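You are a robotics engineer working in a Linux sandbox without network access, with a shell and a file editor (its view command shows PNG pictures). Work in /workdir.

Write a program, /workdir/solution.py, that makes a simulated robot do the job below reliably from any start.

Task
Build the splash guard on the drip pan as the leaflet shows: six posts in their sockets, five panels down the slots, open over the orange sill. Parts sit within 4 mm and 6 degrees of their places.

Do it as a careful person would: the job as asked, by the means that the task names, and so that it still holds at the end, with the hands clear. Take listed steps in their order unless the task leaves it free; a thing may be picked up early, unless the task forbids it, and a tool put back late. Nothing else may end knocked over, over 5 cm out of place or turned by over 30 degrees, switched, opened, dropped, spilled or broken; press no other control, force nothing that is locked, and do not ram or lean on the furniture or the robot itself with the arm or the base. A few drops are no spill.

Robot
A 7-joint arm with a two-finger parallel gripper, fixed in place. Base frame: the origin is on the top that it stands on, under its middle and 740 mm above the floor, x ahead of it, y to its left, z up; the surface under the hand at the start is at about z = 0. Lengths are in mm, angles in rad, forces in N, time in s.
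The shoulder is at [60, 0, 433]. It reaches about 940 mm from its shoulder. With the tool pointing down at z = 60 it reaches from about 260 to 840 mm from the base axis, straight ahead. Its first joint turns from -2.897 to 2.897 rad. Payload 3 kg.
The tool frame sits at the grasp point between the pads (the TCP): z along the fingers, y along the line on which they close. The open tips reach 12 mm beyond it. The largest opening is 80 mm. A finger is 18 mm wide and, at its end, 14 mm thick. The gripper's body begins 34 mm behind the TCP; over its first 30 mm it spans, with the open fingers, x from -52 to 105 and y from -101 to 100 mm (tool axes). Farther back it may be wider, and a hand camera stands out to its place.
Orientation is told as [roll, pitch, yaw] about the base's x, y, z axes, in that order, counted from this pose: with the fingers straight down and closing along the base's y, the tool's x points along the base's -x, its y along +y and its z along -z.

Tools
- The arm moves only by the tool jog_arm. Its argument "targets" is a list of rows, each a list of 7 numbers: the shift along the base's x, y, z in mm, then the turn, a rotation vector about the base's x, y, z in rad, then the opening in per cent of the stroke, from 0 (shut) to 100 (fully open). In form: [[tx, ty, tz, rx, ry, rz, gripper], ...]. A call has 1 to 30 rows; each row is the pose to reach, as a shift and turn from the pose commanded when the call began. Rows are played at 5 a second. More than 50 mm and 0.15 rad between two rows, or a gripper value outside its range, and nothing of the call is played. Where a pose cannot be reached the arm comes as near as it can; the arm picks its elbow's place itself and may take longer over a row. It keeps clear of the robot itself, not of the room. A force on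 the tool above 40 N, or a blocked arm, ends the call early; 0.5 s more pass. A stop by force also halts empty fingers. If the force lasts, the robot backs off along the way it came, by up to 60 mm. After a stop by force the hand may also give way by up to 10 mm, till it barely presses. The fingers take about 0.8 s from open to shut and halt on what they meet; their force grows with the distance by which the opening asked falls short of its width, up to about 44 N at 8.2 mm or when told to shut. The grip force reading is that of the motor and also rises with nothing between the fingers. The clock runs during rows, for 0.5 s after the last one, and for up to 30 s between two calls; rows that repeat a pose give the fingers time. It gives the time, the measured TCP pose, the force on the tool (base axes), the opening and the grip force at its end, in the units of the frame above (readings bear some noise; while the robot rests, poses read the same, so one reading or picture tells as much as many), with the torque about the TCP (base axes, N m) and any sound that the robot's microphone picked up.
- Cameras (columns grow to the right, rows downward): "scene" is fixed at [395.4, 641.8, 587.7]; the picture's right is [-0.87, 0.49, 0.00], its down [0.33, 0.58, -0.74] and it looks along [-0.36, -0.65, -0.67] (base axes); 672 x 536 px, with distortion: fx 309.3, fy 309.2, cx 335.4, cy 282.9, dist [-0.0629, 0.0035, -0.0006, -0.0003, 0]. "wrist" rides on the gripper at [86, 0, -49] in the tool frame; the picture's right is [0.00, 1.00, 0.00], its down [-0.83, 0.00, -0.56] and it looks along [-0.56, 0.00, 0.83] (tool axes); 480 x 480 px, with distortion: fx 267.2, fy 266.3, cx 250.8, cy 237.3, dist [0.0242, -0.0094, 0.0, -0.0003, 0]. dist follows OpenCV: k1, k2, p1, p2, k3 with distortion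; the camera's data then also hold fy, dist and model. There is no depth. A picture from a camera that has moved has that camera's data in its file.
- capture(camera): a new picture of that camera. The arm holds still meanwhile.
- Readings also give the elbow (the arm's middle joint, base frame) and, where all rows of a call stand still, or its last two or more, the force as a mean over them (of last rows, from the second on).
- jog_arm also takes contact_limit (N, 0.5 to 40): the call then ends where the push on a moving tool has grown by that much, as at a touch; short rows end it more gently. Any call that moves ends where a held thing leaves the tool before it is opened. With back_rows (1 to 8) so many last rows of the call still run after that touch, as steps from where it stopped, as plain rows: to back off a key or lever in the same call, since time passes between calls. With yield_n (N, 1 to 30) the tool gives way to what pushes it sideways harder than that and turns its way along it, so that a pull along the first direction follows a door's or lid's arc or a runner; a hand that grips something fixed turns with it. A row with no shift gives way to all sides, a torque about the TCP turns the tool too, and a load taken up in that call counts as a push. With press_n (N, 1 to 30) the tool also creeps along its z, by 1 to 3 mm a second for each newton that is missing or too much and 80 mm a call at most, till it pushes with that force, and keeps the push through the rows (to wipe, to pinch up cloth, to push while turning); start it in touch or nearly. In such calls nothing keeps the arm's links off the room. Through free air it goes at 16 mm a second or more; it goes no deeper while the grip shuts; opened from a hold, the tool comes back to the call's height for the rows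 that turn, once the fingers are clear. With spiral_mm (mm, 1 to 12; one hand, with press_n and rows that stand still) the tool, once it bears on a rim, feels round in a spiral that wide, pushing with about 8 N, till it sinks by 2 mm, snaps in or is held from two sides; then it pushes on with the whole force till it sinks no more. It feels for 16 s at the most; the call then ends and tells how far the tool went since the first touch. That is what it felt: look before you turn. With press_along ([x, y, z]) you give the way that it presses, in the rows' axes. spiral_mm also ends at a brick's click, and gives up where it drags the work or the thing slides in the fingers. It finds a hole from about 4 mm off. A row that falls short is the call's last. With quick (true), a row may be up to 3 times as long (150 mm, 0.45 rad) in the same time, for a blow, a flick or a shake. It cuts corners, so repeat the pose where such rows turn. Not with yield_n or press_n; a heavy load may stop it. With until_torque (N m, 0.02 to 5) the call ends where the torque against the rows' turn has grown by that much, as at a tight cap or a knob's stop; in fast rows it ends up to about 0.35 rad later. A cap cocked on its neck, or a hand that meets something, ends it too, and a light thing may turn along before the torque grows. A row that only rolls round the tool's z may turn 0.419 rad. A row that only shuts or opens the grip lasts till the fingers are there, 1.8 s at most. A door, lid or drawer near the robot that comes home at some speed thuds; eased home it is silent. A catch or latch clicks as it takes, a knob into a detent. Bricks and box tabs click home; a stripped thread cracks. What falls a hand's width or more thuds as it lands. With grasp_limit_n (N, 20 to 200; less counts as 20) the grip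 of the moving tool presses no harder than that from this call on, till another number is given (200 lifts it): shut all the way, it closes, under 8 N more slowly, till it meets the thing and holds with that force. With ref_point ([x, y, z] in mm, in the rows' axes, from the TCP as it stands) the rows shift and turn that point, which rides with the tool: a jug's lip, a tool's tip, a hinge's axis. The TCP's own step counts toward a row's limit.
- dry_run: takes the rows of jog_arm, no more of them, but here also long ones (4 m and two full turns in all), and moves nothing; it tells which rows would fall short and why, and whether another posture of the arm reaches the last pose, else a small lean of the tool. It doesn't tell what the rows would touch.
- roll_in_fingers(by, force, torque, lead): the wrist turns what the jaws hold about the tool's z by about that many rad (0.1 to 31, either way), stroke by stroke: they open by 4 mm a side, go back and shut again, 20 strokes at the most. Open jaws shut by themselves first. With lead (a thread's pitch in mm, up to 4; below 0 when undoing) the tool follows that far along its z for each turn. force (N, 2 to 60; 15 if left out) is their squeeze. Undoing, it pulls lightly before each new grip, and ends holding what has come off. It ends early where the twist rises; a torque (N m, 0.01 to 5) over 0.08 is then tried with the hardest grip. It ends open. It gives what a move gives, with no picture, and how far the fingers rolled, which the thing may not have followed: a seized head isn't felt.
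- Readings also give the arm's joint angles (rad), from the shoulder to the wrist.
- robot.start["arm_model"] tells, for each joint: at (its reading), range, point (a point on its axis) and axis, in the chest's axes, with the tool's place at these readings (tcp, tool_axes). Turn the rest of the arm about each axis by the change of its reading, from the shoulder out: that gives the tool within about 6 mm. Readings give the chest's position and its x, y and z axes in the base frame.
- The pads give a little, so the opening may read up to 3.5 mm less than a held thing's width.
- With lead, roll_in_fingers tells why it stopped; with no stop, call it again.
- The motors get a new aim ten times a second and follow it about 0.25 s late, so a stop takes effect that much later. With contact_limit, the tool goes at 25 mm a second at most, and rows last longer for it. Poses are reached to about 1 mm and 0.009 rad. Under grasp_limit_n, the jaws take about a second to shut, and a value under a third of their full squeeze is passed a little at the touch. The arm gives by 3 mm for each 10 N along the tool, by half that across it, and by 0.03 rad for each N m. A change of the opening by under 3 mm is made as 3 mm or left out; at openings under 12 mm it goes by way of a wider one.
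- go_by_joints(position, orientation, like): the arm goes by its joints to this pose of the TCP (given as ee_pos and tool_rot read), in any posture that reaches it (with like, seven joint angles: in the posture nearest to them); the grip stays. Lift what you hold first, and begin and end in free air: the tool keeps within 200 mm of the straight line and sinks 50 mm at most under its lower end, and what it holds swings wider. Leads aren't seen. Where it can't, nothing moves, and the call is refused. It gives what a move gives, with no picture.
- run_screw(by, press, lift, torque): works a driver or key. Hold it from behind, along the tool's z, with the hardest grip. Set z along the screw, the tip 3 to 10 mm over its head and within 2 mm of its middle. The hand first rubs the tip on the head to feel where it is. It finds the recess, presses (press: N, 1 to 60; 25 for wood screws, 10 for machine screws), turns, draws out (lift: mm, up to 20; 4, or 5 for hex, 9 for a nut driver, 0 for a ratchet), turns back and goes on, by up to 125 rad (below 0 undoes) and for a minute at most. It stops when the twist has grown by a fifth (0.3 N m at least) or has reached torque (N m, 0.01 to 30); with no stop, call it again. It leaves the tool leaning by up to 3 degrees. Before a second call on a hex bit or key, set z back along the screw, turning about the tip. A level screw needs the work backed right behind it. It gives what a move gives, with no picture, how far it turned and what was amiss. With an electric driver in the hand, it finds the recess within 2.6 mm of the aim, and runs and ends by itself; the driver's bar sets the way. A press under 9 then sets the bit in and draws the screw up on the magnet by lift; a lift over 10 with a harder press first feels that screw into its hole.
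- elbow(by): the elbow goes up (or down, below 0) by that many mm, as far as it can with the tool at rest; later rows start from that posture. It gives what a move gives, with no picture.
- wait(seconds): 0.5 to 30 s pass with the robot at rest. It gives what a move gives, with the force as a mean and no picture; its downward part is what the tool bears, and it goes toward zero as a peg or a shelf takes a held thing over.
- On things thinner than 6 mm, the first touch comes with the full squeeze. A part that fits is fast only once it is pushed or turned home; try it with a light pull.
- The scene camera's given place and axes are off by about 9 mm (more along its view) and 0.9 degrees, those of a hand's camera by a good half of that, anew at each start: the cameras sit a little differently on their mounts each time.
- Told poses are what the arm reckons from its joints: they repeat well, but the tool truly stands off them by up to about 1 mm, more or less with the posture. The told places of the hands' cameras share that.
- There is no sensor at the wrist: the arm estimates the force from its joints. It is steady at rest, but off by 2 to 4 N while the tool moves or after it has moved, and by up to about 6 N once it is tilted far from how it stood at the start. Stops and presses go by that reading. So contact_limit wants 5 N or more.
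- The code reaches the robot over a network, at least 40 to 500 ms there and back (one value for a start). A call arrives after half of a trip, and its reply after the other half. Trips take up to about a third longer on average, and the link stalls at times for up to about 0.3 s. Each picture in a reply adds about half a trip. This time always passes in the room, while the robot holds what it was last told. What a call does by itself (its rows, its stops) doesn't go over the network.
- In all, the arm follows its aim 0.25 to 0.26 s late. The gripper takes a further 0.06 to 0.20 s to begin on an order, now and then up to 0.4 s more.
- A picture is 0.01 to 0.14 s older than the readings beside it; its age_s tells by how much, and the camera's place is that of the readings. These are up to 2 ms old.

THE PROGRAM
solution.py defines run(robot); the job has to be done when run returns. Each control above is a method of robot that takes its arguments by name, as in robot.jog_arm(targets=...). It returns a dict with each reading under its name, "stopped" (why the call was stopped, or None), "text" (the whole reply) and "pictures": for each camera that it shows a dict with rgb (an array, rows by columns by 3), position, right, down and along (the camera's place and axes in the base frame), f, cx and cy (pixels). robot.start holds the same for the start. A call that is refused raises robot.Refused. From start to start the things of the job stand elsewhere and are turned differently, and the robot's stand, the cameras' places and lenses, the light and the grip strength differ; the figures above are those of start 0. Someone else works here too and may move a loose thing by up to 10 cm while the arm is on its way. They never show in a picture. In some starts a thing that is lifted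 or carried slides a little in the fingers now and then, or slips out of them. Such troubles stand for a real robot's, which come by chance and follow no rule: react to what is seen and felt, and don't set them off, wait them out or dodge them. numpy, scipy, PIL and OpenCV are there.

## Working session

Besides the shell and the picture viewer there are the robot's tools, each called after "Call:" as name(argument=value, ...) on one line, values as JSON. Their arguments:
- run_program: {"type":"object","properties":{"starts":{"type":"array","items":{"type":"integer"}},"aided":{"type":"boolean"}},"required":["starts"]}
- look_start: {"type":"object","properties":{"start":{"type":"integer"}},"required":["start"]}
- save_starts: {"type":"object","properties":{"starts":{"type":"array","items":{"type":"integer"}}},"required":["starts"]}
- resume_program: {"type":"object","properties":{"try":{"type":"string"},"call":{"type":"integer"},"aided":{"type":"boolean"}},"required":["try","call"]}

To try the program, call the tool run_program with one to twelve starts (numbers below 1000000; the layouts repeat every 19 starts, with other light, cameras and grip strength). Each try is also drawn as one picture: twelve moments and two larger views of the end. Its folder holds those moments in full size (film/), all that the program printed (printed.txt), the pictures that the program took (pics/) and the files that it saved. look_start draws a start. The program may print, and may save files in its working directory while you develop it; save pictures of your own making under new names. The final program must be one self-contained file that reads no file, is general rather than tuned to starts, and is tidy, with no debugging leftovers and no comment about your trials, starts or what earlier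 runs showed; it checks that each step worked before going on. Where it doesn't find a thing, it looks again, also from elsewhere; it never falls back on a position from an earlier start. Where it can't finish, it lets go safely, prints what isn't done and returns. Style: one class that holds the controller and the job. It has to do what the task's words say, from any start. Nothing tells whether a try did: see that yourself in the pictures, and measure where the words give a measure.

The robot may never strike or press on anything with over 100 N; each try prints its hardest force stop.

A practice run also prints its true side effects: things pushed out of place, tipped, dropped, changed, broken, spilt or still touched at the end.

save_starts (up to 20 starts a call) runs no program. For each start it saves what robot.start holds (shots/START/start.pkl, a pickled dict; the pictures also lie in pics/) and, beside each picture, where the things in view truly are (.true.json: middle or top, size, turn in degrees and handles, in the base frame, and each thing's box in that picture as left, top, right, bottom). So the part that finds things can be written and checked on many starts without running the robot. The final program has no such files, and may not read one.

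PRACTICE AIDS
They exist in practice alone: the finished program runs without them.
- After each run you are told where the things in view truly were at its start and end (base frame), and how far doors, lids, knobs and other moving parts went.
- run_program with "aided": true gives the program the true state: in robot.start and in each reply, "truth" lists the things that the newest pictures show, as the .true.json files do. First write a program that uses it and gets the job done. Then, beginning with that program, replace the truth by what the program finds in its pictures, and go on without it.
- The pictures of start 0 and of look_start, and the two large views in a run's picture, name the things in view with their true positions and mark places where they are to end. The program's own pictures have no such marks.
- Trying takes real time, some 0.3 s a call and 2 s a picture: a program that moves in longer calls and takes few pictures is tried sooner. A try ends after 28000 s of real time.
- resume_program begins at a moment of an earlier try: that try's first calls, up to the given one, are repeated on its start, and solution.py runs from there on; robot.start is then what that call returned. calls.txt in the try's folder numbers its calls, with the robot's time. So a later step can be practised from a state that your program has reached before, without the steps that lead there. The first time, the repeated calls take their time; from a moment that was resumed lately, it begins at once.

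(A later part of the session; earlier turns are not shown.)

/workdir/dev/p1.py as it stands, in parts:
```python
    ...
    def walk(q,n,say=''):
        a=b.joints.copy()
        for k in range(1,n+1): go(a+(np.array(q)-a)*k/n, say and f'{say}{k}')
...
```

View /workdir/runs/054_start111/film.png

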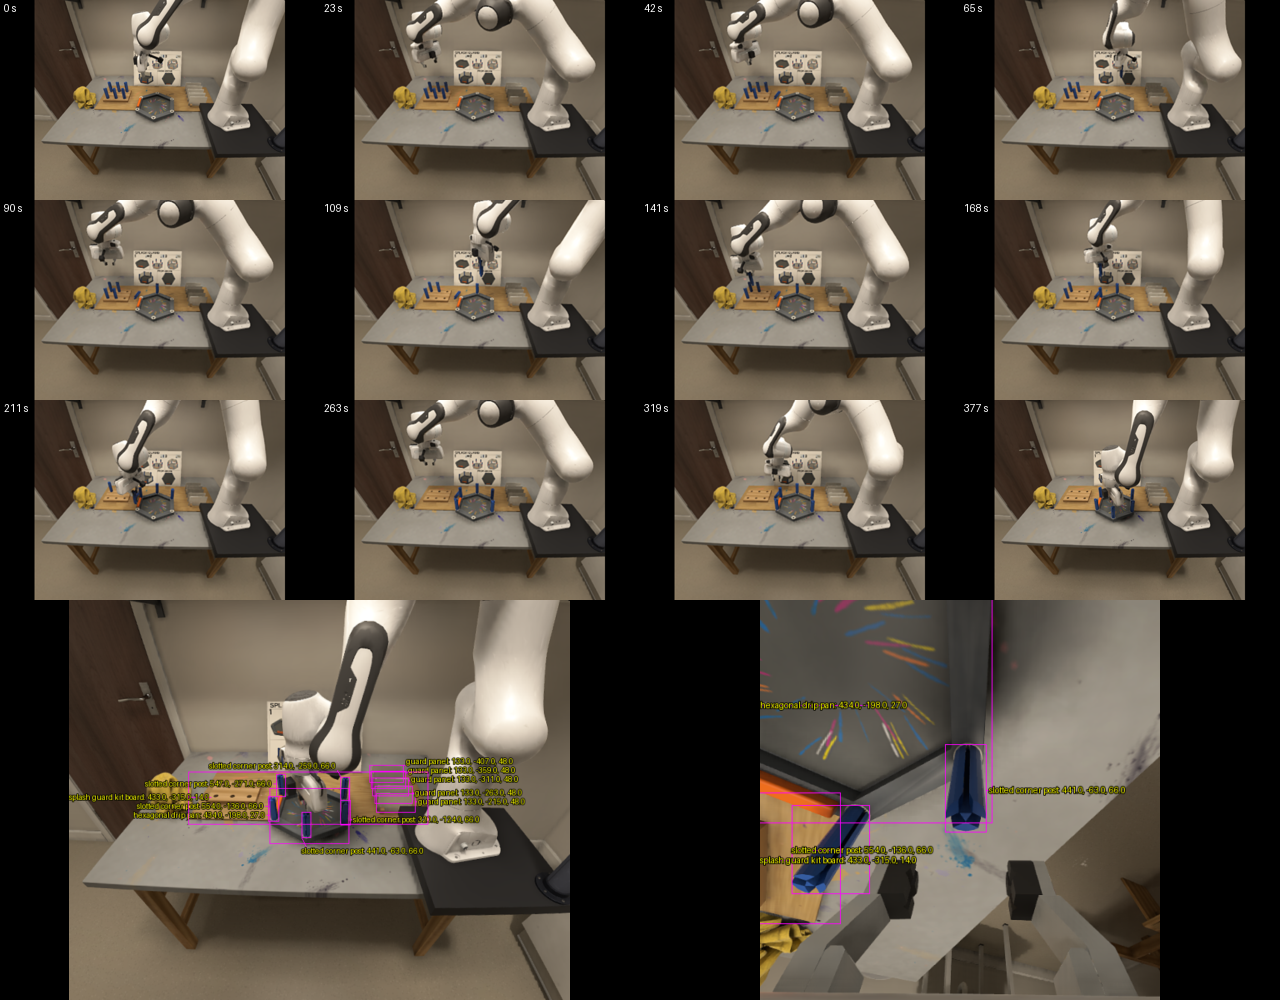

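```bash
cd /workdir && cat src/*.py > /tmp/all.py && cp /tmp/all.py final_backup.py && python3 - <<'EOF'
import ast,re,collections
s=open('/tmp/all.py').read(); t=ast.parse(s)
names=collections.Counter(re.findall(r'[A-Za-z_]\w*',s))
for n in ast.walk(t):
    if isinstance(n,(ast.FunctionDef,ast.ClassDef)) and names[n.name]<2: print('unused def',n.name)
    if isinstance(n,ast.Name) and isinstance(n.ctx,ast.Store) and names[n.id]<2: print('unused name',n.id)
    if isinstance(n,ast.keyword) and n.arg and names[n.arg]<2: print('kw once',n.arg,end='; ')
    if isinstance(n,ast.FunctionDef):
        used={m.id for m in ast.walk(n) if isinstance(m,ast.Name) and isinstance(m.ctx,ast.Load)}
        for a in [a.arg for a in n.args.args]+[m.id for m in ast.walk(n) if isinstance(m,ast.Name) and isinstance(m.ctx,ast.Store)]:
            if a not in used and a not in('self','_'): print('unused local',n.name,a)
L=s.split('\n'); print(len(L),[ (w,sum(len(l)>w for l in L)) for w in (100,110,120,130)])
EOF
cat dev/inject.py; cat src/20_vision.py | sed -n 41,350p
```

```text
unused def on_plane
unused def __init__
kw once borderMode; kw once mode; kw once f_scale; kw once press_n; kw once press_along; kw once reverse; kw once default; kw once max_nfev; kw once spiral_mm; kw once bounds; kw once orientation; kw once return_index; 1867 [(100, 246), (110, 143), (120, 41), (130, 5)]
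class _Done(BaseException): pass
def _inject():
    G=GuardBuilder; glide,install=G.glide,G.install; n=[0]
    def g(s,*t,**o):
        import sys
        if s.held and len(t)==2 and sys._getframe(1).f_code.co_name=='fetch':
            for d in DROPS:
                if d[0]==s.held.kind.name and d[1]==len(s.held.kind.placed):
                    DROPS.remove(d); f=min(1,d[2]/100); top=pose(t[0][:3,3]*(1-f)+t[1][:3,3]*f,t[1][:3,:3])
                    end=shifted(top,s.board[:3,:3]@(d[3],d[4],0))
                    s.jog(t[0],top)
                    if np.hypot(d[3],d[4])>110:
                        ends=[pose(end[:3,3],turn(UP*a)@turn(s.board[:3,0]*(d+(0,))[5])@end[:3,:3]) for a in (0,.5,-.5)]; end=ends[s.travel_to_best([[e] for e in ends])]
                    rows=s.as_rows(s.rows_to([end],15)+[end]*4)
                    for r in rows[-6:]: r[6]=min(100,(s.held.kind.thickness+6)/.8)
                    s.note(s.robot.jog_arm(targets=rows)); s.aim=s.tool; s.jog(shifted(s.aim,UP*max(0,215-s.aim[2,3]))); s.set_opening(0); raise Setback('DEV DROP')
        return glide(s,*t,**o)
    def i(s,number):
        r=install(s,number); n[0]+=1
        if n[0]>=STOP: raise _Done
        return r
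    G.glide,G.install=g,i
def run(robot):
    _inject()
    try:
        if not RESUME: return GuardBuilder(robot).build()
        b=restore(robot,*RESUME); b.opening=0 if b.width<2 else b.opening
        if 'experiment' in globals(): return experiment(b)
        b.regain_footing(); b.build()
    except _Done: print('STOPPED')


def in_picture(view, pixels, border=3):
    size = np.array(view.gray.shape[::-1])
    return ((pixels > border) & (pixels < size - 1 - border)).all(-1)


def sample(image, pixels):
    """The image's values at a table of pixels."""
    pixels = pixels.astype(np.float32)
    return cv2.remap(image, pixels[..., 0], pixels[..., 1], cv2.INTER_LINEAR, borderMode=cv2.BORDER_REPLICATE)


def plan_grid(frame, half_x, half_y, step):
    """Points of the frame's x-y plane, laid out as a picture."""
    x, y = np.meshgrid(np.arange(-half_x, half_x + step / 2, step), np.arange(-half_y, half_y + step / 2, step))
    return apply(frame, np.stack([x, y, np.zeros_like(x)], -1))


def rectify(view, image, grid):
    """The image as it lies on the grid's points, and where it covers them."""
    pixels = project(view, grid)
    return sample(image, pixels), in_picture(view, pixels, 1)


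def match(image, template, floor):
    """Normalised correlation at each pixel; the floor keeps flat regions from scoring."""
    template = (template - template.mean()) / template.std()
    mean = cv2.blur(image, template.shape[::-1])
    variance = np.maximum(cv2.blur(image * image, template.shape[::-1]) - mean * mean, 0)
    return cv2.filter2D(image, -1, (template / template.size).astype(np.float32)) / np.sqrt(variance + floor ** 2)


def peaks(score, spacing, least, most):
    """The best local maxima, as (row, column)."""
    score, found = score.copy(), []
    while len(found) < most and score.max() > least:
        row, column = np.unravel_index(score.argmax(), score.shape)
        found.append((row, column))
        cv2.circle(score, (int(column), int(row)), int(spacing), -1, -1)
    return found


def outline(points, tangents, outwards):
    """Samples of an edge: where it is, how it runs and which way leads from its bright side to its dark side."""
    return np.stack(np.broadcast_arrays(points, tangents, outwards), -2).reshape(-1, 3, 3).astype(float)


def segment(a, b, outward, count):
    a, b = np.asarray(a, float), np.asarray(b, float)
    return outline(a + np.outer((np.arange(count) + 0.5) / count, b - a), (b - a) / np.linalg.norm(b - a), outward)


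def arc(radius, angles, height=0.0):
    return outline(radius * heading(angles) + UP * height, heading(np.asarray(angles) + np.pi / 2), heading(angles))


def moved(frame, edge):
    edge = edge @ frame[:3, :3].T
    edge[:, 0] += frame[:3, 3]
    return edge


def edge_means(values, edges):
    """From rows of values for the samples of all the edges, the mean over each edge."""
    counts = np.array([len(edge) for edge in edges])
    return np.add.reduceat(values, np.cumsum(counts) - counts, axis=1) / counts


def find_edges(view, image, edge, reach, contrast):
    """Where the picture shows each sample of the edge: pixels, normals and which were found.

    In an image of several channels any change of colour counts, whichever side is the brighter.
    """
    pixels = project(view, edge[:, 0])
    run = project(view, edge[:, 0] + 0.1 * edge[:, 1]) - pixels
    normals = run[:, ::-1] * (1, -1) / (np.linalg.norm(run, axis=1, keepdims=True) + 1e-9)
    side = ((project(view, edge[:, 0] + 0.1 * edge[:, 2]) - pixels) * normals).sum(1, keepdims=True)
    normals = np.where(side < 0, -normals, normals)
    offsets = np.arange(-reach - 1.5, reach + 1.6, 0.25)
    profile = sample(image, pixels[:, None] + offsets[:, None] * normals[:, None])
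    drop = -4 * ndimage.gaussian_filter1d(profile, 2.5, axis=1, order=1, mode="nearest")
    if image.ndim == 3:
        drop = np.sqrt((drop ** 2).mean(2))
    best = 6 + (drop * (1 - 0.4 * (offsets / reach) ** 2))[:, 6:-6].argmax(1)
    rows = np.arange(len(edge))
    for _ in range(3):
        best += (drop[rows, best + 1] > drop[rows, best]).astype(int) - (drop[rows, best - 1] > drop[rows, best])
    before, peak, after = drop[rows, best - 1], drop[rows, best], drop[rows, best + 1]
    offset = offsets[best] + 0.25 * np.clip(0.5 * (before - after) / np.minimum(before - 2 * peak + after, -1e-6), -1, 1)
    pixels = pixels + offset[:, None] * normals
    return pixels, normals, (peak > contrast) & (np.abs(offset) < reach) & in_picture(view, pixels)


def fit_edges(view, image, edge, frame, spread, reaches, contrast=2.0):
    """Moves the frame till its edge lies on the picture's.

    spread tells how far each of its six freedoms is expected to be off. Returns the frame and, for each
    sample of the edge, whether the picture bears it out.
    """
    spread = np.r_[spread, 0.3]
    change = np.zeros(7)
    for reach in reaches:
        pixels, normals, found = find_edges(view, image, moved(nudged(frame, change * spread), edge), reach, contrast)

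        def misses(trial):
            seen = project(view, apply(nudged(frame, trial * spread), edge[:, 0]))
            return ((seen - pixels) * normals).sum(1) + trial[6] * spread[6]

        def residuals(trial):
            miss = misses(trial)[found] / 0.5
            scale = max(reach / 2, 1.0)
            return np.r_[np.sign(miss) * scale * np.sqrt(np.log1p((miss / scale) ** 2)), trial]

        change = least_squares(residuals, change, max_nfev=12).x
    return nudged(frame, change * spread), found & (np.abs(misses(change)) < 0.9)


# ---------------------------------------------------------------- the pan
# Its frame lies in the middle of the rim's plane; socket k is at k * 60 degrees, the sill between sockets 5 and 0.

SOCKETS = [upright(SOCKET_CIRCLE * heading(k * np.pi / 3), k * np.pi / 3) for k in range(6)]
SOCKET_PLACES = np.array([socket[:3, 3] for socket in SOCKETS])
SILL = np.linspace(SOCKET_PLACES[5], SOCKET_PLACES[0], 12)[2:-2] + 14 * UP
DISC_SAMPLES = 32
DISCS = np.concatenate([moved(socket, arc(DISC_RADIUS, np.arange(DISC_SAMPLES) * 2 * np.pi / DISC_SAMPLES))
                        for socket in SOCKETS])


def disc_scores(view, grid, step):
    """How much each grid point looks like a white disc with a dark hole."""
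    flat, covered = rectify(view, np.log(view.gray + 10), grid)
    radius = np.linalg.norm(plan_grid(pose(), 16, 16, step), axis=2)
    template = cv2.GaussianBlur(((radius < DISC_RADIUS) & (radius > 7)).astype(np.float32), (0, 0), 1.5 / step)
    return match(flat, template, 0.12) * covered


def sill_scores(view, frame):
    """For each side of the pan, the share of it that is orange."""
    shares = np.linspace(0.25, 0.75, 9)[:, None, None]
    points = SOCKET_PLACES * (1 - shares) + np.roll(SOCKET_PLACES, 1, 0) * shares + 10 * UP
    pixels = project(view, apply(frame, points))
    return (sample(cv2.dilate(view.is_orange, np.ones((3, 3))), pixels) * in_picture(view, pixels)).mean(0)


def search_pan(view, centre, half, slack, least):
    """The pan's rough frame from its sill and at least that many sockets, or posts in them; or None."""
    step = 2.0
    grid = plan_grid(pose((centre[0], centre[1], RIM_Z)), half, half, step)
    score = disc_scores(view, grid, step)
    found = [(grid[spot], score[spot]) for spot in peaks(score, 20 / step, 0.3, 40)]
    tops = spot_post_tops(view, (centre[0], centre[1], RIM_Z + POST_BODY), half, 16, 1.5)
    found += [(top[:3, 3] - POST_BODY * UP, mark) for top, mark in tops]
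    if len(found) < least:
        return None
    places, marks = map(np.array, zip(*found))
    best, best_mark = None, 0.0
    for a in places:
        for b in places[np.abs(np.linalg.norm(places - a, axis=1) - SOCKET_CIRCLE) < slack]:
            yaw = math.atan2(*(b - a)[1::-1]) - 2 * np.pi / 3
            frame = upright((a + b) / 2 - SOCKET_CIRCLE * math.cos(np.pi / 6) * heading(yaw + np.pi / 6), yaw)
            distances = np.linalg.norm(apply(frame, SOCKET_PLACES)[:, None] - places, axis=2)
            near, nearest = distances.min(1) < 1.5 * slack, distances.argmin(1)
            if near.sum() < least:
                continue
            frame = align(SOCKET_PLACES[near], places[nearest[near]])
            sill = sill_scores(view, frame)
            mark = marks[nearest[near]].sum() + 2 * sill.max()
            if sill.max() > 0.5 and mark > best_mark:
                best, best_mark = frame @ upright((0, 0, 0), sill.argmax() * np.pi / 3), mark
    return best


def align(model, seen, weights=None):
    """The upright frame that lays the model's points on those seen."""
    middles = [np.average(points, 0, weights) for points in (model, seen)]
    a, b = (model - middles[0]) @ (1, 1j, 0), (seen - middles[1]) @ (1, 1j, 0)
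    yaw = np.angle(np.average(b * a.conj(), weights=weights))
    return upright(middles[1] - turn(UP * yaw) @ middles[0], yaw)


def spot_sockets(view, frame, half):
    """The sockets that show near where the frame has them: their numbers and pixels."""
    numbers, pixels = [], []
    for k, socket in enumerate(SOCKETS):
        grid = plan_grid(frame @ socket, half + 16, half + 16, 1.0)
        score = disc_scores(view, grid, 1.0)[16:-16, 16:-16]
        for spot in peaks(score, 1, 0.45, 1):
            pixel = project(view, grid[16:-16, 16:-16][spot])
            if in_picture(view, pixel, 8):
                numbers.append(k)
                pixels.append(pixel)
    return numbers, np.array(pixels).reshape(-1, 2)


def disc_samples(numbers):
    return DISCS.reshape(6, DISC_SAMPLES, 3, 3)[list(numbers)].reshape(-1, 3, 3)


FINGER_TIPS = np.concatenate([segment((9, side * 42, FINGER_TIP), (9, side * 49, FINGER_TIP), (0, 0, -1), 30)
                              for side in (-1, 1)])


def fit_mount(views, frame):
    """The hand camera's mounting error and the pan's frame, from views of the sockets and the open fingers."""
    spread = np.array([6, 6, 10, 0.012, 0.012, 0.012, 50, 50, 0.05, 0.004, 0.004, 0.3, 0.3, 3.0])
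    spotted = [spot_sockets(view, frame, 26) for view in views]
    sights = [(view, numbers, pixels) for view, (numbers, pixels) in zip(views, spotted) if len(numbers) >= 2]
    if len(sights) < 3:
        return None

    def place(trial):
        for view in views:
            view.frame = nudged(view.told, trial[:6] * spread[:6])
        return nudged(frame, trial[6:12] * spread[6:12])

    def centre_misses(trial):
        pan = place(trial)
        return np.concatenate([(project(view, apply(pan, SOCKET_PLACES[numbers])) - pixels).ravel()
                               for view, numbers, pixels in sights] + [0.5 * trial])

    def edges(trial):
        """Each edge with its view, its image, and by how many pixels it seems shifted."""
        pan, (bloom, tip_shift) = place(trial), trial[12:] * spread[12:]
        return ([(view, view.gray, moved(pan, disc_samples(numbers)), bloom) for view, numbers, _ in sights]
                + [(views[0], fingers, moved(views[0].tool, FINGER_TIPS), tip_shift)])

    def edge_misses(trial):
        misses = [((project(view, edge[:, 0]) - pixels) * normals).sum(1)[found] + shift
                  for (view, _, edge, shift), (pixels, normals, found) in zip(edges(trial), seen)]
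        return np.concatenate(misses + [0.3 * trial])

    fingers = np.mean([view.gray for view in views], 0)
    change = least_squares(centre_misses, np.zeros(len(spread)), loss="soft_l1").x
    for tip_reach, loss in ((15.0, "soft_l1"), (4.0, "cauchy")):
        seen = [find_edges(view, image, edge, tip_reach if image is fingers else 2.5, 3.0)
                for view, image, edge, _ in edges(change)]
        result = least_squares(edge_misses, change, loss=loss, f_scale=0.4)
        change = result.x
    if np.percentile(np.abs(result.fun), 75) > 0.7:
        return None
    return change[:6] * spread[:6], place(change)


# ---------------------------------------------------------------- posts
# A post's frame lies in the middle of its top, z up along it, x through one of its three slots.

THIRDS = [upright((0, 0, 0), k * 2 * np.pi / 3) for k in range(3)]


def post_top_outline():
    lip = math.sqrt(POST_RADIUS ** 2 - NOTCH_HALF ** 2)
    first = math.asin(NOTCH_HALF / POST_RADIUS) + 0.12
    third = np.concatenate([arc(POST_RADIUS - 0.1, np.linspace(first, 2 * np.pi / 3 - first, 10)),
                            segment((4, NOTCH_HALF, 0), (lip - 0.7, NOTCH_HALF, 0), (0, -1, 0), 6),
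                            segment((4, -NOTCH_HALF, 0), (lip - 0.7, -NOTCH_HALF, 0), (0, 1, 0), 6),
                            segment((CORE_RADIUS, -2, 0), (CORE_RADIUS, 2, 0), (1, 0, 0), 3)])
    return np.concatenate([moved(frame, third) for frame in THIRDS])


POST_TOP = post_top_outline()


def post_top_template(yaw, step):
    points = plan_grid(upright((0, 0, 0), -yaw), 14, 14, step)
    depth = POST_RADIUS - np.linalg.norm(points, axis=2)
    for frame in THIRDS:
        local = apply(frame, points)
        depth = np.minimum(depth, np.maximum(CORE_RADIUS - local[..., 0], np.abs(local[..., 1]) - NOTCH_HALF))
    return np.clip(0.5 + depth / (1.5 * step), 0, 1)


def spot_post_tops(view, centre, half, most, step=1.0):
    """Frames and marks of the post tops that show at the centre's height around it, best first."""
    grid = plan_grid(pose(centre), half + 14, half + 14, step)
    flat, covered = rectify(view, np.maximum(view.blue, 0), grid)
    yaws = np.arange(20) * np.pi / 30
    scores = np.array([match(flat, post_top_template(yaw, step), 4.0) for yaw in yaws]) * covered
    inner = round(14 / step)
    scores, grid = scores[:, inner:-inner, inner:-inner], grid[inner:-inner, inner:-inner]
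    best = scores.max(0)
    return [(upright(grid[spot], yaws[scores[:, spot[0], spot[1]].argmax()]), best[spot])
            for spot in peaks(best, 24 / step, 0.5, most)]


def fit_post_top(view, frame):
    """The top's exact frame at the given height, and the share of its outline that shows."""
    frame, borne = fit_edges(view, view.blue, POST_TOP, frame, (3, 3, 0.01, 1e-4, 1e-4, 0.2), (3.0, 2.0, 1.5), 1.5)
    return frame, borne.mean()


def search_holder(views, centre, half):
    """The frame of the holder's grid of posts (x either way along it) and the share of them that shows blue."""
    step = 6.0
    grid = plan_grid(pose((centre[0], centre[1], 0)), half, half, step)
    blue, seen = 0.0, 0.5
    for view in views:
        for height in (40, 56, 72, 88, 104):
            flat, covered = rectify(view, cv2.blur(view.is_blue, (3, 3)), grid + height * UP)
            blue, seen = blue + flat * covered, seen + covered
    columns = (blue / seen).astype(np.float32)
    best = (0.0, None)
    for yaw in np.arange(0, np.pi, np.pi / 60):
        offsets = HOLDER_GRID @ turn(UP * yaw)[:2, :2].T / step
        score = np.mean([ndimage.shift(columns, -offset[::-1], order=1) for offset in offsets], 0)
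        if score.max() > best[0]:
            best = (score.max(), upright(grid[np.unravel_index(score.argmax(), score.shape)], yaw))
    return best[1], best[0]
```

```bash
cd /workdir && cat src/22_panel.py src/23_held.py src/24_fallen.py
```

```text
# ---------------------------------------------------------------- panels
# A panel's frame lies in the middle of its top edge, x along it, z up.

HALVES = [upright((0, 0, 0), k * np.pi) for k in range(2)]
EDGE_HALF = PANEL_LENGTH / 2 - PANEL_CHAMFER
PANEL_TOP = np.concatenate([segment((-EDGE_HALF + 2, side * PANEL_THICK / 2, 0), (EDGE_HALF - 2, side * PANEL_THICK / 2, 0),
                                    (0, side, 0), 24) for side in (-1, 1)])


def spot_panel_tops(view, frame, half_x, half_y, most):
    """Frames and marks of the bright top edges that lie about along the frame's x, best first."""
    step = 0.75
    offsets = plan_grid(pose(), PANEL_LENGTH / 2 + 6, 6, step)
    template = (np.clip((PANEL_THICK / 2 - np.abs(offsets[..., 1])) / step + 0.5, 0, 1)
                * np.clip((PANEL_LENGTH / 2 - 1 - np.abs(offsets[..., 0])) / step + 0.5, 0, 1))
    rows, columns = np.array(template.shape) // 2
    found = []
    for yaw in np.radians(np.arange(-4.5, 4.6, 1.5)):
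        turned = frame @ upright((0, 0, 0), yaw)
        grid = plan_grid(turned, half_x + columns * step, half_y + rows * step, step)
        flat, covered = rectify(view, view.white, grid)
        ridge = cv2.morphologyEx(flat, cv2.MORPH_TOPHAT, np.ones((11, 1)))
        score = (match(np.minimum(ridge, 0.2), template, 0.015) * covered)[rows:-rows, columns:-columns]
        grid, best = grid[rows:-rows, columns:-columns], score.argmax(1)
        for row, _ in peaks(score.max(1, keepdims=True), 15 / step, 0.35, most + 2):
            found.append((pose(grid[row, best[row]], turned[:3, :3]), score[row, best[row]]))
    tops = []
    for top, mark in sorted(found, key=lambda item: -item[1]):
        if all(abs((top[:3, 3] - other[:3, 3]) @ frame[:3, 1]) > 15 for other, _ in tops):
            tops.append((top, mark))
    return tops[:most]


def fit_panel_top(view, frame):
    """The top edge's exact line at the given height, and the share of its outline that shows."""
    frame, borne = fit_edges(view, view.white, PANEL_TOP, frame, (0.01, 2, 0.01, 1e-4, 1e-4, 0.03), (2.5, 1.5), 0.02)
    return frame, borne.mean()


# ---------------------------------------------------------------- a part in the fingers
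# A silhouette is a list of features that count equally; a feature is a list of edges that all have to show.

def post_silhouette(eye):
    """A post as seen from above and aside: its flanks, the near rim of its shoulder and its top."""
    facing = math.atan2(eye[1], eye[0])
    grazing = math.acos(min(POST_RADIUS / np.hypot(*eye[:2]), 1.0))
    flanks = [segment(POST_RADIUS * heading(angle) - 28 * UP, POST_RADIUS * heading(angle) - (POST_BODY - 2) * UP,
                      heading(angle), 14) for angle in (facing - grazing, facing + grazing)]
    angles = facing + np.linspace(-1.15, 1.15, 25)
    shoulder = arc(POST_RADIUS, angles[np.abs((angles + np.pi / 3) % (2 * np.pi / 3) - np.pi / 3) > 0.36], -POST_BODY)
    return [[np.concatenate(flanks)], [shoulder], [POST_TOP[::2]]]


def panel_silhouette(eye):
    """The strip that a panel's narrow faces show to an eye in its plane: its long sides, its ends and its bends."""
    half = np.array([(PANEL_LENGTH / 2, 0, PANEL_CHAMFER - PANEL_HEIGHT), (PANEL_LENGTH / 2, 0, -PANEL_CHAMFER), (EDGE_HALF, 0, 0)])
    corners = np.vstack([half * (-1, 1, 1), half[::-1]])
    bearings = np.arctan2(corners[:, 0] - eye[0], eye[2] - corners[:, 2])
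    corners = corners[bearings.argmin():bearings.argmax() + 1]
    rim = np.concatenate([np.linspace(a, b, 50) for a, b in zip(corners, corners[1:])])
    bearings = np.arctan2(rim[:, 0] - eye[0], eye[2] - rim[:, 2])
    side = np.array([0.0, 1.0, 0.0])

    def flanks(first, last, count):
        wanted = np.linspace(first, last, count)
        points = np.stack([np.interp(wanted, bearings, coordinate) for coordinate in rim.T], 1)
        tangents = np.c_[np.cos(wanted), 0 * wanted, np.sin(wanted)]
        return [outline(points + way * side * PANEL_THICK / 2, tangents, way * side) for way in (-1, 1)]

    def across(corner):
        return segment(corner - 0.8 * side, corner + 0.8 * side, (1, 0, 0), 3)

    first, last = bearings[[0, -1]]
    bends = [across(corner) for corner in corners[1:-1] if np.linalg.norm(corner - eye) < 110]
    return [flanks(first + 0.05, last - 0.05, 24), flanks(first + 0.012, first + 0.04, 4) + [across(corners[0])],
            flanks(last - 0.04, last - 0.012, 4) + [across(corners[-1])]] + ([[np.concatenate(bends)]] if bends else [])


def face_silhouette(_):
    """A panel as seen from one of its faces."""
    return [[moved(PANEL_LYING, np.concatenate(PANEL_RIM[::2]))], [moved(PANEL_LYING, PANEL_RIM[1])], [moved(PANEL_LYING, PANEL_RIM[3])]]


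def fit_held(view, kind, held):
    """A part's frame in the tool's after it may have slid between the pads, and how clearly (0 to 1) it shows there."""
    image = np.log(cv2.GaussianBlur(view.rgb, (0, 0), 0.8) + 15)
    features = [[moved(held, edge) for edge in feature]
                for feature in kind.silhouette(apply(inverse(view.tool @ held), view.frame[:3, 3]))]
    features = features[:1] + [feature for feature in features[1:]
                               if in_picture(view, project(view, apply(view.tool, feature[-1][:, 0])), 6).any()]
    edges = [edge for feature in features for edge in feature]
    edge, spread = np.concatenate(edges), np.array(kind.slack)

    def marks(slides, reach):
        spins, shifts = view.tool[:3, :3] @ turn(slides[:, 3:]), apply(view.tool, slides[:, :3])
        on, along = (project(view, points @ spins.transpose(0, 2, 1) + shifts[:, None])
                     for points in (edge[:, 0], edge[:, 0] + 0.1 * edge[:, 1]))
        across = reach * (along - on)[..., ::-1] * (1, -1) / (np.linalg.norm(along - on, axis=2, keepdims=True) + 1e-9)
        steps = np.linalg.norm(sample(image, on - across) - sample(image, on + across), axis=2)
        means = edge_means(steps / (steps + kind.contrast), edges)
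        return np.minimum.reduceat(means, np.cumsum([0] + [len(feature) for feature in features[:-1]]), axis=1).mean(1)

    random, kept = np.random.default_rng(0), np.zeros((1, 6))
    for width, count, reach in ((1.0, 16000, 3.0), (0.25, 6000, 2.5), (0.1, 3000, 2.0), (0.04, 1500, 1.5), (0.02, 1000, 1.5)):
        scatter = width * spread * random.normal(size=(count, 6)) * random.uniform(0.1, 1.3, (count, 1))
        trials = np.vstack([kept, kept[random.integers(len(kept), size=count)] + scatter])
        kept = trials[np.argsort(0.05 * np.linalg.norm(trials / spread, axis=1) - marks(trials, reach))[:50]]
    tool, _ = fit_edges(view, view.rgb, edge, nudged(view.tool, kept[0]), (0.7, 0.5, 0.7, 0.01, 0.007, 0.004), (1.5,), 1.2)
    return inverse(view.tool) @ tool @ held, marks(kept[:1], 1.5)[0]


# ---------------------------------------------------------------- a part that has fallen
# Its lying frame is in its middle: x along it (a post's from foot to top), y across it, z up.
# POST_LYING and PANEL_LYING place that frame in the part's own.
# Its rim is a list of sides; on a round part, a sample's z tells how far a slanting view moves it along x.

POST_HALF = (POST_BODY + POST_FOOT) / 2
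POST_LYING = pose(-POST_HALF * UP, turn([0, -np.pi / 2, 0]))
PANEL_LYING = pose(-PANEL_HEIGHT / 2 * UP, turn([np.pi / 2, 0, 0]))
PANEL_FACE = plan_grid(pose(), 60, 40, 10).reshape(-1, 3)
PRESS_POINTS = np.array([(0, 0, 0), (44, 0, 0), (-44, 0, 0), (0, 26, 0), (0, -26, 0)], float)
POST_RIM = [segment((-30, POST_RADIUS, 0), (48, POST_RADIUS, 0), (0, 1, 0), 18),
            segment((-30, -POST_RADIUS, 0), (48, -POST_RADIUS, 0), (0, -1, 0), 18),
            segment((POST_HALF, -5, 11), (POST_HALF, 5, 11), (1, 0, 0), 6),
            np.concatenate([segment((-50, 7, -4), (-41, 7, -8), (0, 1, 0), 6),
                            segment((-50, -7, -4), (-41, -7, -8), (0, -1, 0), 6),
                            segment((-POST_HALF, -2, -4), (-POST_HALF, 2, -4), (-1, 0, 0), 3)])]
PANEL_RIM = [moved(half, side) for half in HALVES for side in (
    segment((-EDGE_HALF, PANEL_HEIGHT / 2, 0), (EDGE_HALF, PANEL_HEIGHT / 2, 0), (0, 1, 0), 18),
    segment((PANEL_LENGTH / 2, -36, 0), (PANEL_LENGTH / 2, 36, 0), (1, 0, 0), 12))]


def rim_pixels(view, kind, trials, points):
    """For each trial frame: where the view shows these points of a part that lies there."""
    along, across, slant = trials[:, :3, 0], trials[:, :3, 1], 0.0
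    if kind.is_round:
        sight = trials[:, :3, 3] - view.frame[:3, 3]
        across = np.cross(along, sight)
        length = np.linalg.norm(across, axis=1, keepdims=True) + 1e-9
        across, slant = across / length, np.abs((along * sight).sum(1, keepdims=True)) / length
    return project(view, trials[:, None, :3, 3] + points @ np.stack([along, across, slant * along], 1))


def rim_colour(view, kind, image, trials, reach):
    """For each trial frame and each side of the rim: how much, up to 1, the part's colour stands out there."""
    sides = [side[1::3] for side in kind.rim]
    rim = np.concatenate(sides)
    inner, outer = (rim_pixels(view, kind, trials, rim[:, 0] + way * reach * rim[:, 2]) for way in (-1, 1))
    steps = np.tanh((sample(image, inner) - sample(image, outer)) / kind.rim_contrast)
    return edge_means(steps * in_picture(view, outer), sides)


def rim_sharpness(view, kind, image, trials, reach):
    """For each trial frame and each side of the rim: how clearly, up to 1, an edge of any colour runs there."""
    rim = np.concatenate(kind.rim)
    on = rim_pixels(view, kind, trials, rim[:, 0])
    along = rim_pixels(view, kind, trials, rim[:, 0] + rim[:, 1]) - on
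    along *= reach / (np.linalg.norm(along, axis=2, keepdims=True) + 1e-9)
    over, beside = (np.linalg.norm(sample(image, on + way) - sample(image, on - way), axis=2)
                    for way in (along[..., ::-1] * (1, -1), along))
    return edge_means(np.tanh(np.maximum(over - beside, 0) / 0.12) * in_picture(view, on), kind.rim)


def resting_frames(kind, centre, half, count, random):
    """A spread of the ways in which a part may have come to rest: flat, aslant, leaning or on edge."""
    roll, pitch = np.where(random.random((2, count)) < [[0.6], [0.15]], random.uniform(-1.75, 1.75, (2, count)),
                           0.3 * random.normal(size=(2, count)) * random.random((2, count)))
    frames = np.tile(np.eye(4), (count, 1, 1))
    frames[:, :3, :3] = Rotation.from_euler("xyz", np.c_[roll, pitch, random.uniform(-np.pi, np.pi, count)]).as_matrix()
    frames[:, :2, 3] = centre[:2] + random.uniform(-half, half, (count, 2))
    frames[:, 2, 3] = np.abs(frames[:, 2, :3]) @ kind.extent + kind.thickness / 2 + random.triangular(0, 8, 36, count)
    return frames


def search_fallen(views, kind, centre, half, is_free, random):
    """The frame of a part that two of the views show near the centre, where is_free allows, and its mark."""
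    images = {rim_colour: [cv2.GaussianBlur(getattr(view, kind.channel), (0, 0), 1.0) for view in views],
              rim_sharpness: [np.log(cv2.GaussianBlur(view.rgb, (0, 0), 0.9) + 15) for view in views]}
    count = 20000

    def outcome(test, trials, reach, strictness=0.25):
        """How the test turns out in the best views; the stricter, the more the worst side counts."""
        sides = np.array([np.vstack([test(view, kind, image, trials[k:k + count], reach) for k in range(0, len(trials), count)])
                          for view, image in zip(views, images[test])])
        each = np.sort((1 - strictness) * sides.mean(2) + strictness * sides.min(2), 0)
        return 0.5 * each[-2] + 0.5 * np.maximum(each[-3:], 0).mean(0)

    def marks(trials, reach, strictness=0.25):
        colour = outcome(rim_colour, trials, max(reach, 3.0))
        return colour if reach > 5 else 0.4 * colour + 0.6 * outcome(rim_sharpness, trials, max(reach, 1.5), strictness)

    trials = resting_frames(kind, centre, half, 60000 + int(6 * half ** 2), random)
    for reach, keep in ((11.0, 2000), (9.0, 1000), (7.0, 500), (5.0, 200), (3.5, 80), (2.5, 30), (1.5, 15), (1.0, 8)):
        trials = trials[is_free(trials)]
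        if not len(trials):
            return None, 0.0
        trials = trials[np.argsort(-marks(trials, reach))[:100 * keep]]
        cells = np.c_[trials[:, :3, 3] / 50, np.abs(trials[:, :3, 0]), np.abs(trials[:, :3, 2]) * (not kind.is_round)]
        kept = trials[np.sort(np.unique(np.round(1.25 * cells), axis=0, return_index=True)[1])[:keep]]
        kept = np.concatenate([kept, kept @ HALVES[1]])
        scatter = reach * random.normal(size=(count, 6)) * random.uniform(0.05, 1, (count, 1))
        trials = kept[random.integers(len(kept), size=count)]
        trials[:, :3, :3] = trials[:, :3, :3] @ turn(scatter[:, 3:] * (0.025, 0.018, 0.015))
        trials[:, :3, 3] += 0.8 * scatter[:, :3]
        trials = np.concatenate([kept, trials])
    final = marks(kept, 2.5, 1.0)
    best = kept[final.argmax()]
    along, normal = best[:3, 0], UP if kind.is_round else best[:3, 2] * np.sign(best[2, 2])
    across = np.cross(normal, along) / np.linalg.norm(np.cross(normal, along))
    return pose(best[:3, 3], np.c_[along, across, np.cross(along, across)]), final.max()
```

```bash
cd /workdir && grep -n "rays(" src/*.py; awk 'length>120{print FILENAME":"FNR": "$0}' src/*.py | sed 's/^src\///'; head -8 src/20_vision.py
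```

```text
src/20_vision.py:33:def rays(view, pixels):
src/20_vision.py:39:    directions = rays(view, pixels)
src/20_vision.py:86:    return np.stack(np.broadcast_arrays(points, tangents, outwards), -2).reshape(-1, 3, 3).astype(float)
20_vision.py:11:     matrix = np.array([[picture["f"], 0, picture["cx"]], [0, picture.get("fy", picture["f"]), picture["cy"]], [0, 0, 1]])
20_vision.py:130:     offset = offsets[best] + 0.25 * np.clip(0.5 * (before - after) / np.minimum(before - 2 * peak + after, -1e-6), -1, 1)
22_panel.py:6: PANEL_TOP = np.concatenate([segment((-EDGE_HALF + 2, side * PANEL_THICK / 2, 0), (EDGE_HALF - 2, side * PANEL_THICK / 2, 0),
23_held.py:17:     half = np.array([(PANEL_LENGTH / 2, 0, PANEL_CHAMFER - PANEL_HEIGHT), (PANEL_LENGTH / 2, 0, -PANEL_CHAMFER), (EDGE_HALF, 0, 0)])
23_held.py:42:     return [[moved(PANEL_LYING, np.concatenate(PANEL_RIM[::2]))], [moved(PANEL_LYING, PANEL_RIM[1])], [moved(PANEL_LYING, PANEL_RIM[3])]]
23_held.py:65:     for width, count, reach in ((1.0, 16000, 3.0), (0.25, 6000, 2.5), (0.1, 3000, 2.0), (0.04, 1500, 1.5), (0.02, 1000, 1.5)):
23_held.py:69:     tool, _ = fit_edges(view, view.rgb, edge, nudged(view.tool, kept[0]), (0.7, 0.5, 0.7, 0.01, 0.007, 0.004), (1.5,), 1.2)
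24_fallen.py:72:         sides = np.array([np.vstack([test(view, kind, image, trials[k:k + count], reach) for k in range(0, len(trials), count)])
25_kinds.py:6:                                 pose(grid[16:-16, 16:-16][spot], frame[:3, :3]), (2, 2, 0.01, 1e-4, 1e-4, 1e-4), (2.5, 1.5), 3)
25_kinds.py:71:                   points=np.array([(x, 0, -z) for x in np.linspace(-0.5, 0.5, 11) * PANEL_LENGTH for z in (0, 20, 40, 60)]),
25_kinds.py:75:                   locate=locate_panel, silhouette=panel_silhouette, contrast=0.15, slack=(4, 0.5, 4, 0.004, 0.07, 0.003),
30_motion.py:131:         right = np.linalg.norm(wrist + 80 * axes[:, 5] - 16 * axes[:, 4] + 107 * axes[:, 1] + 10 * axes[:, 2], axis=1) - 101
30_motion.py:138:         """For straight paths that end in free air: the costs of a spread of postures for each, and their joints there."""
30_motion.py:191:         seeds = start + shares * (end - start) + wildness * self.random.normal(0, (0.6, 0.4, 0.6, 0.4, 0.6, 0.4, 0.3), (count, 7))
30_motion.py:307:         room = np.array([min(box_distance(apply(inverse(tool), points), boxes).min(), self.ground_room(tool, HAND_POINTS),
30_motion.py:317:         """Poses from a grip that draw the part out and lift it into free air, away from the robot's column if that is near."""
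30_motion.py:371:             yield [self.look_from(lambda yaw: self.chain.points[0] * (1, 1, 0) + 230 * heading(yaw) + 320 * UP, [bearing]),
40_job.py:48:         """The parts that stand ready, as spotted in as many of the views as it takes to find one for each empty seat."""
42_handling.py:25:         choice = self.travel_to_best(paths, seating + kind.grasp_costs + self.crowding([path[0] for path in paths], part))
42_handling.py:60:         """Opens the fingers. A pinched panel fills their whole stroke, so they are peeled off it, the lower one first."""
42_handling.py:67:         peeled = [self.aim @ pivot @ pose(rotation=turn([side * angle, 0, 0])) @ inverse(pivot) for angle in (0.08, 0.16, 0.24)]
42_handling.py:72:         """Lowers the held part to whichever of these frames suits the arm best; returns the shifts that lead up again."""
42_handling.py:139:         return part is not None and np.linalg.norm(apply(part, kind.corners) - apply(seat, kind.corners), axis=1).max() < 7
42_handling.py:152:             tools = [hand_pose(apply(seat, (offset, 0, FINGER_TIP + 9 * abs(tilt))), yaw_of(seat) + quarter * np.pi / 2, tilt)
44_recovery.py:19:             lying, mark = search_fallen(views, kind, place, 220, is_free, self.random) if len(views) > 1 else (None, 0.0)
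44_recovery.py:23:                     lying, mark = search_fallen(close + views[:3 - len(close)], kind, lying[:3, 3], 70, is_free, self.random)
44_recovery.py:34:         spots = [self.board @ upright((x, y, BOARD_Z), yaw) for x, y in SPARE_SPOTS for yaw in np.arange(12) * np.pi / 6]
44_recovery.py:47:         styles = list(product((37, 20, 0, -20), [(np.pi, -0.31), (np.pi, -0.14), (0, 0.66), (np.pi, 0), (0, 0), (0, 0.35),
44_recovery.py:51:         costs = self.crowding([path[0] for path in paths], opening=opening) + [abs(offset - 20) / 40 for offset, _ in styles]
44_recovery.py:74:         return upright(np.r_[lying[:2, 3], height], yaw_of(lying)) @ pose(rotation=turn(np.arctan([slope_y, -slope_x, 0])))
44_recovery.py:95:             unrest += 100 * max(tipping(shifted(lying, push * edge[:3, 1]), half[:3, 1] * reach) for push, reach in ((8, 38), (22, 0)))
44_recovery.py:103:                 room, spare = (min(self.ground_room(tool, finger_ends(STROKE, margin)) for tool in (start, end)) for margin in (0, 5))
44_recovery.py:104:                 cost = self.crowding([start, end], opening=STROKE).max() + 10 * abs(tilt) + 1.5 * np.clip(7 - spare, 0, 10)
44_recovery.py:120:             if is_blocked or self.room_round(apply(there, PANEL_FACE)) < room or (angle > 0.1 and resting[2, 2] < 0.999):
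44_recovery.py:125:         """Paths on which the fingertips slide a lying panel along, their costs, and the opening: wide if it is to turn."""
44_recovery.py:143:         """Where to press on a lying panel and where to slide it so that it is easier to pinch; None if it lies best as it is."""
44_recovery.py:154:         guesses = np.add(efforts, [3 + costs.min() + max(340 - self.reach_to(end), 0) / 5 for (_, costs), end in zip(plans, ends)])
44_recovery.py:186:         levelling = [poses(PINCH_ROLL * (1 - share), 5 + 4 * share, depth + 1.7 * share) for share in np.linspace(0, 1, 8)]
48_work.py:33:         """Posts come first, and seats near the wall. Seats that a fallen panel could be brought to are kept for last."""
48_work.py:35:         return kind, max(self.empty_seats(kind), key=lambda number: (kind is self.panels and min(self.level_cost(number), 20),
48_work.py:36:                                                                      (inverse(self.board) @ self.seat(kind, number))[1, 3]))
# ---------------------------------------------------------------- pictures

def camera_frame(picture):
    axes = np.c_[picture["right"], picture["down"], picture["along"]]
    return pose(picture["position"], Rotation.from_matrix(axes).as_matrix())


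def make_view(picture, mount=np.eye(4), mount_error=np.zeros(6)):
```

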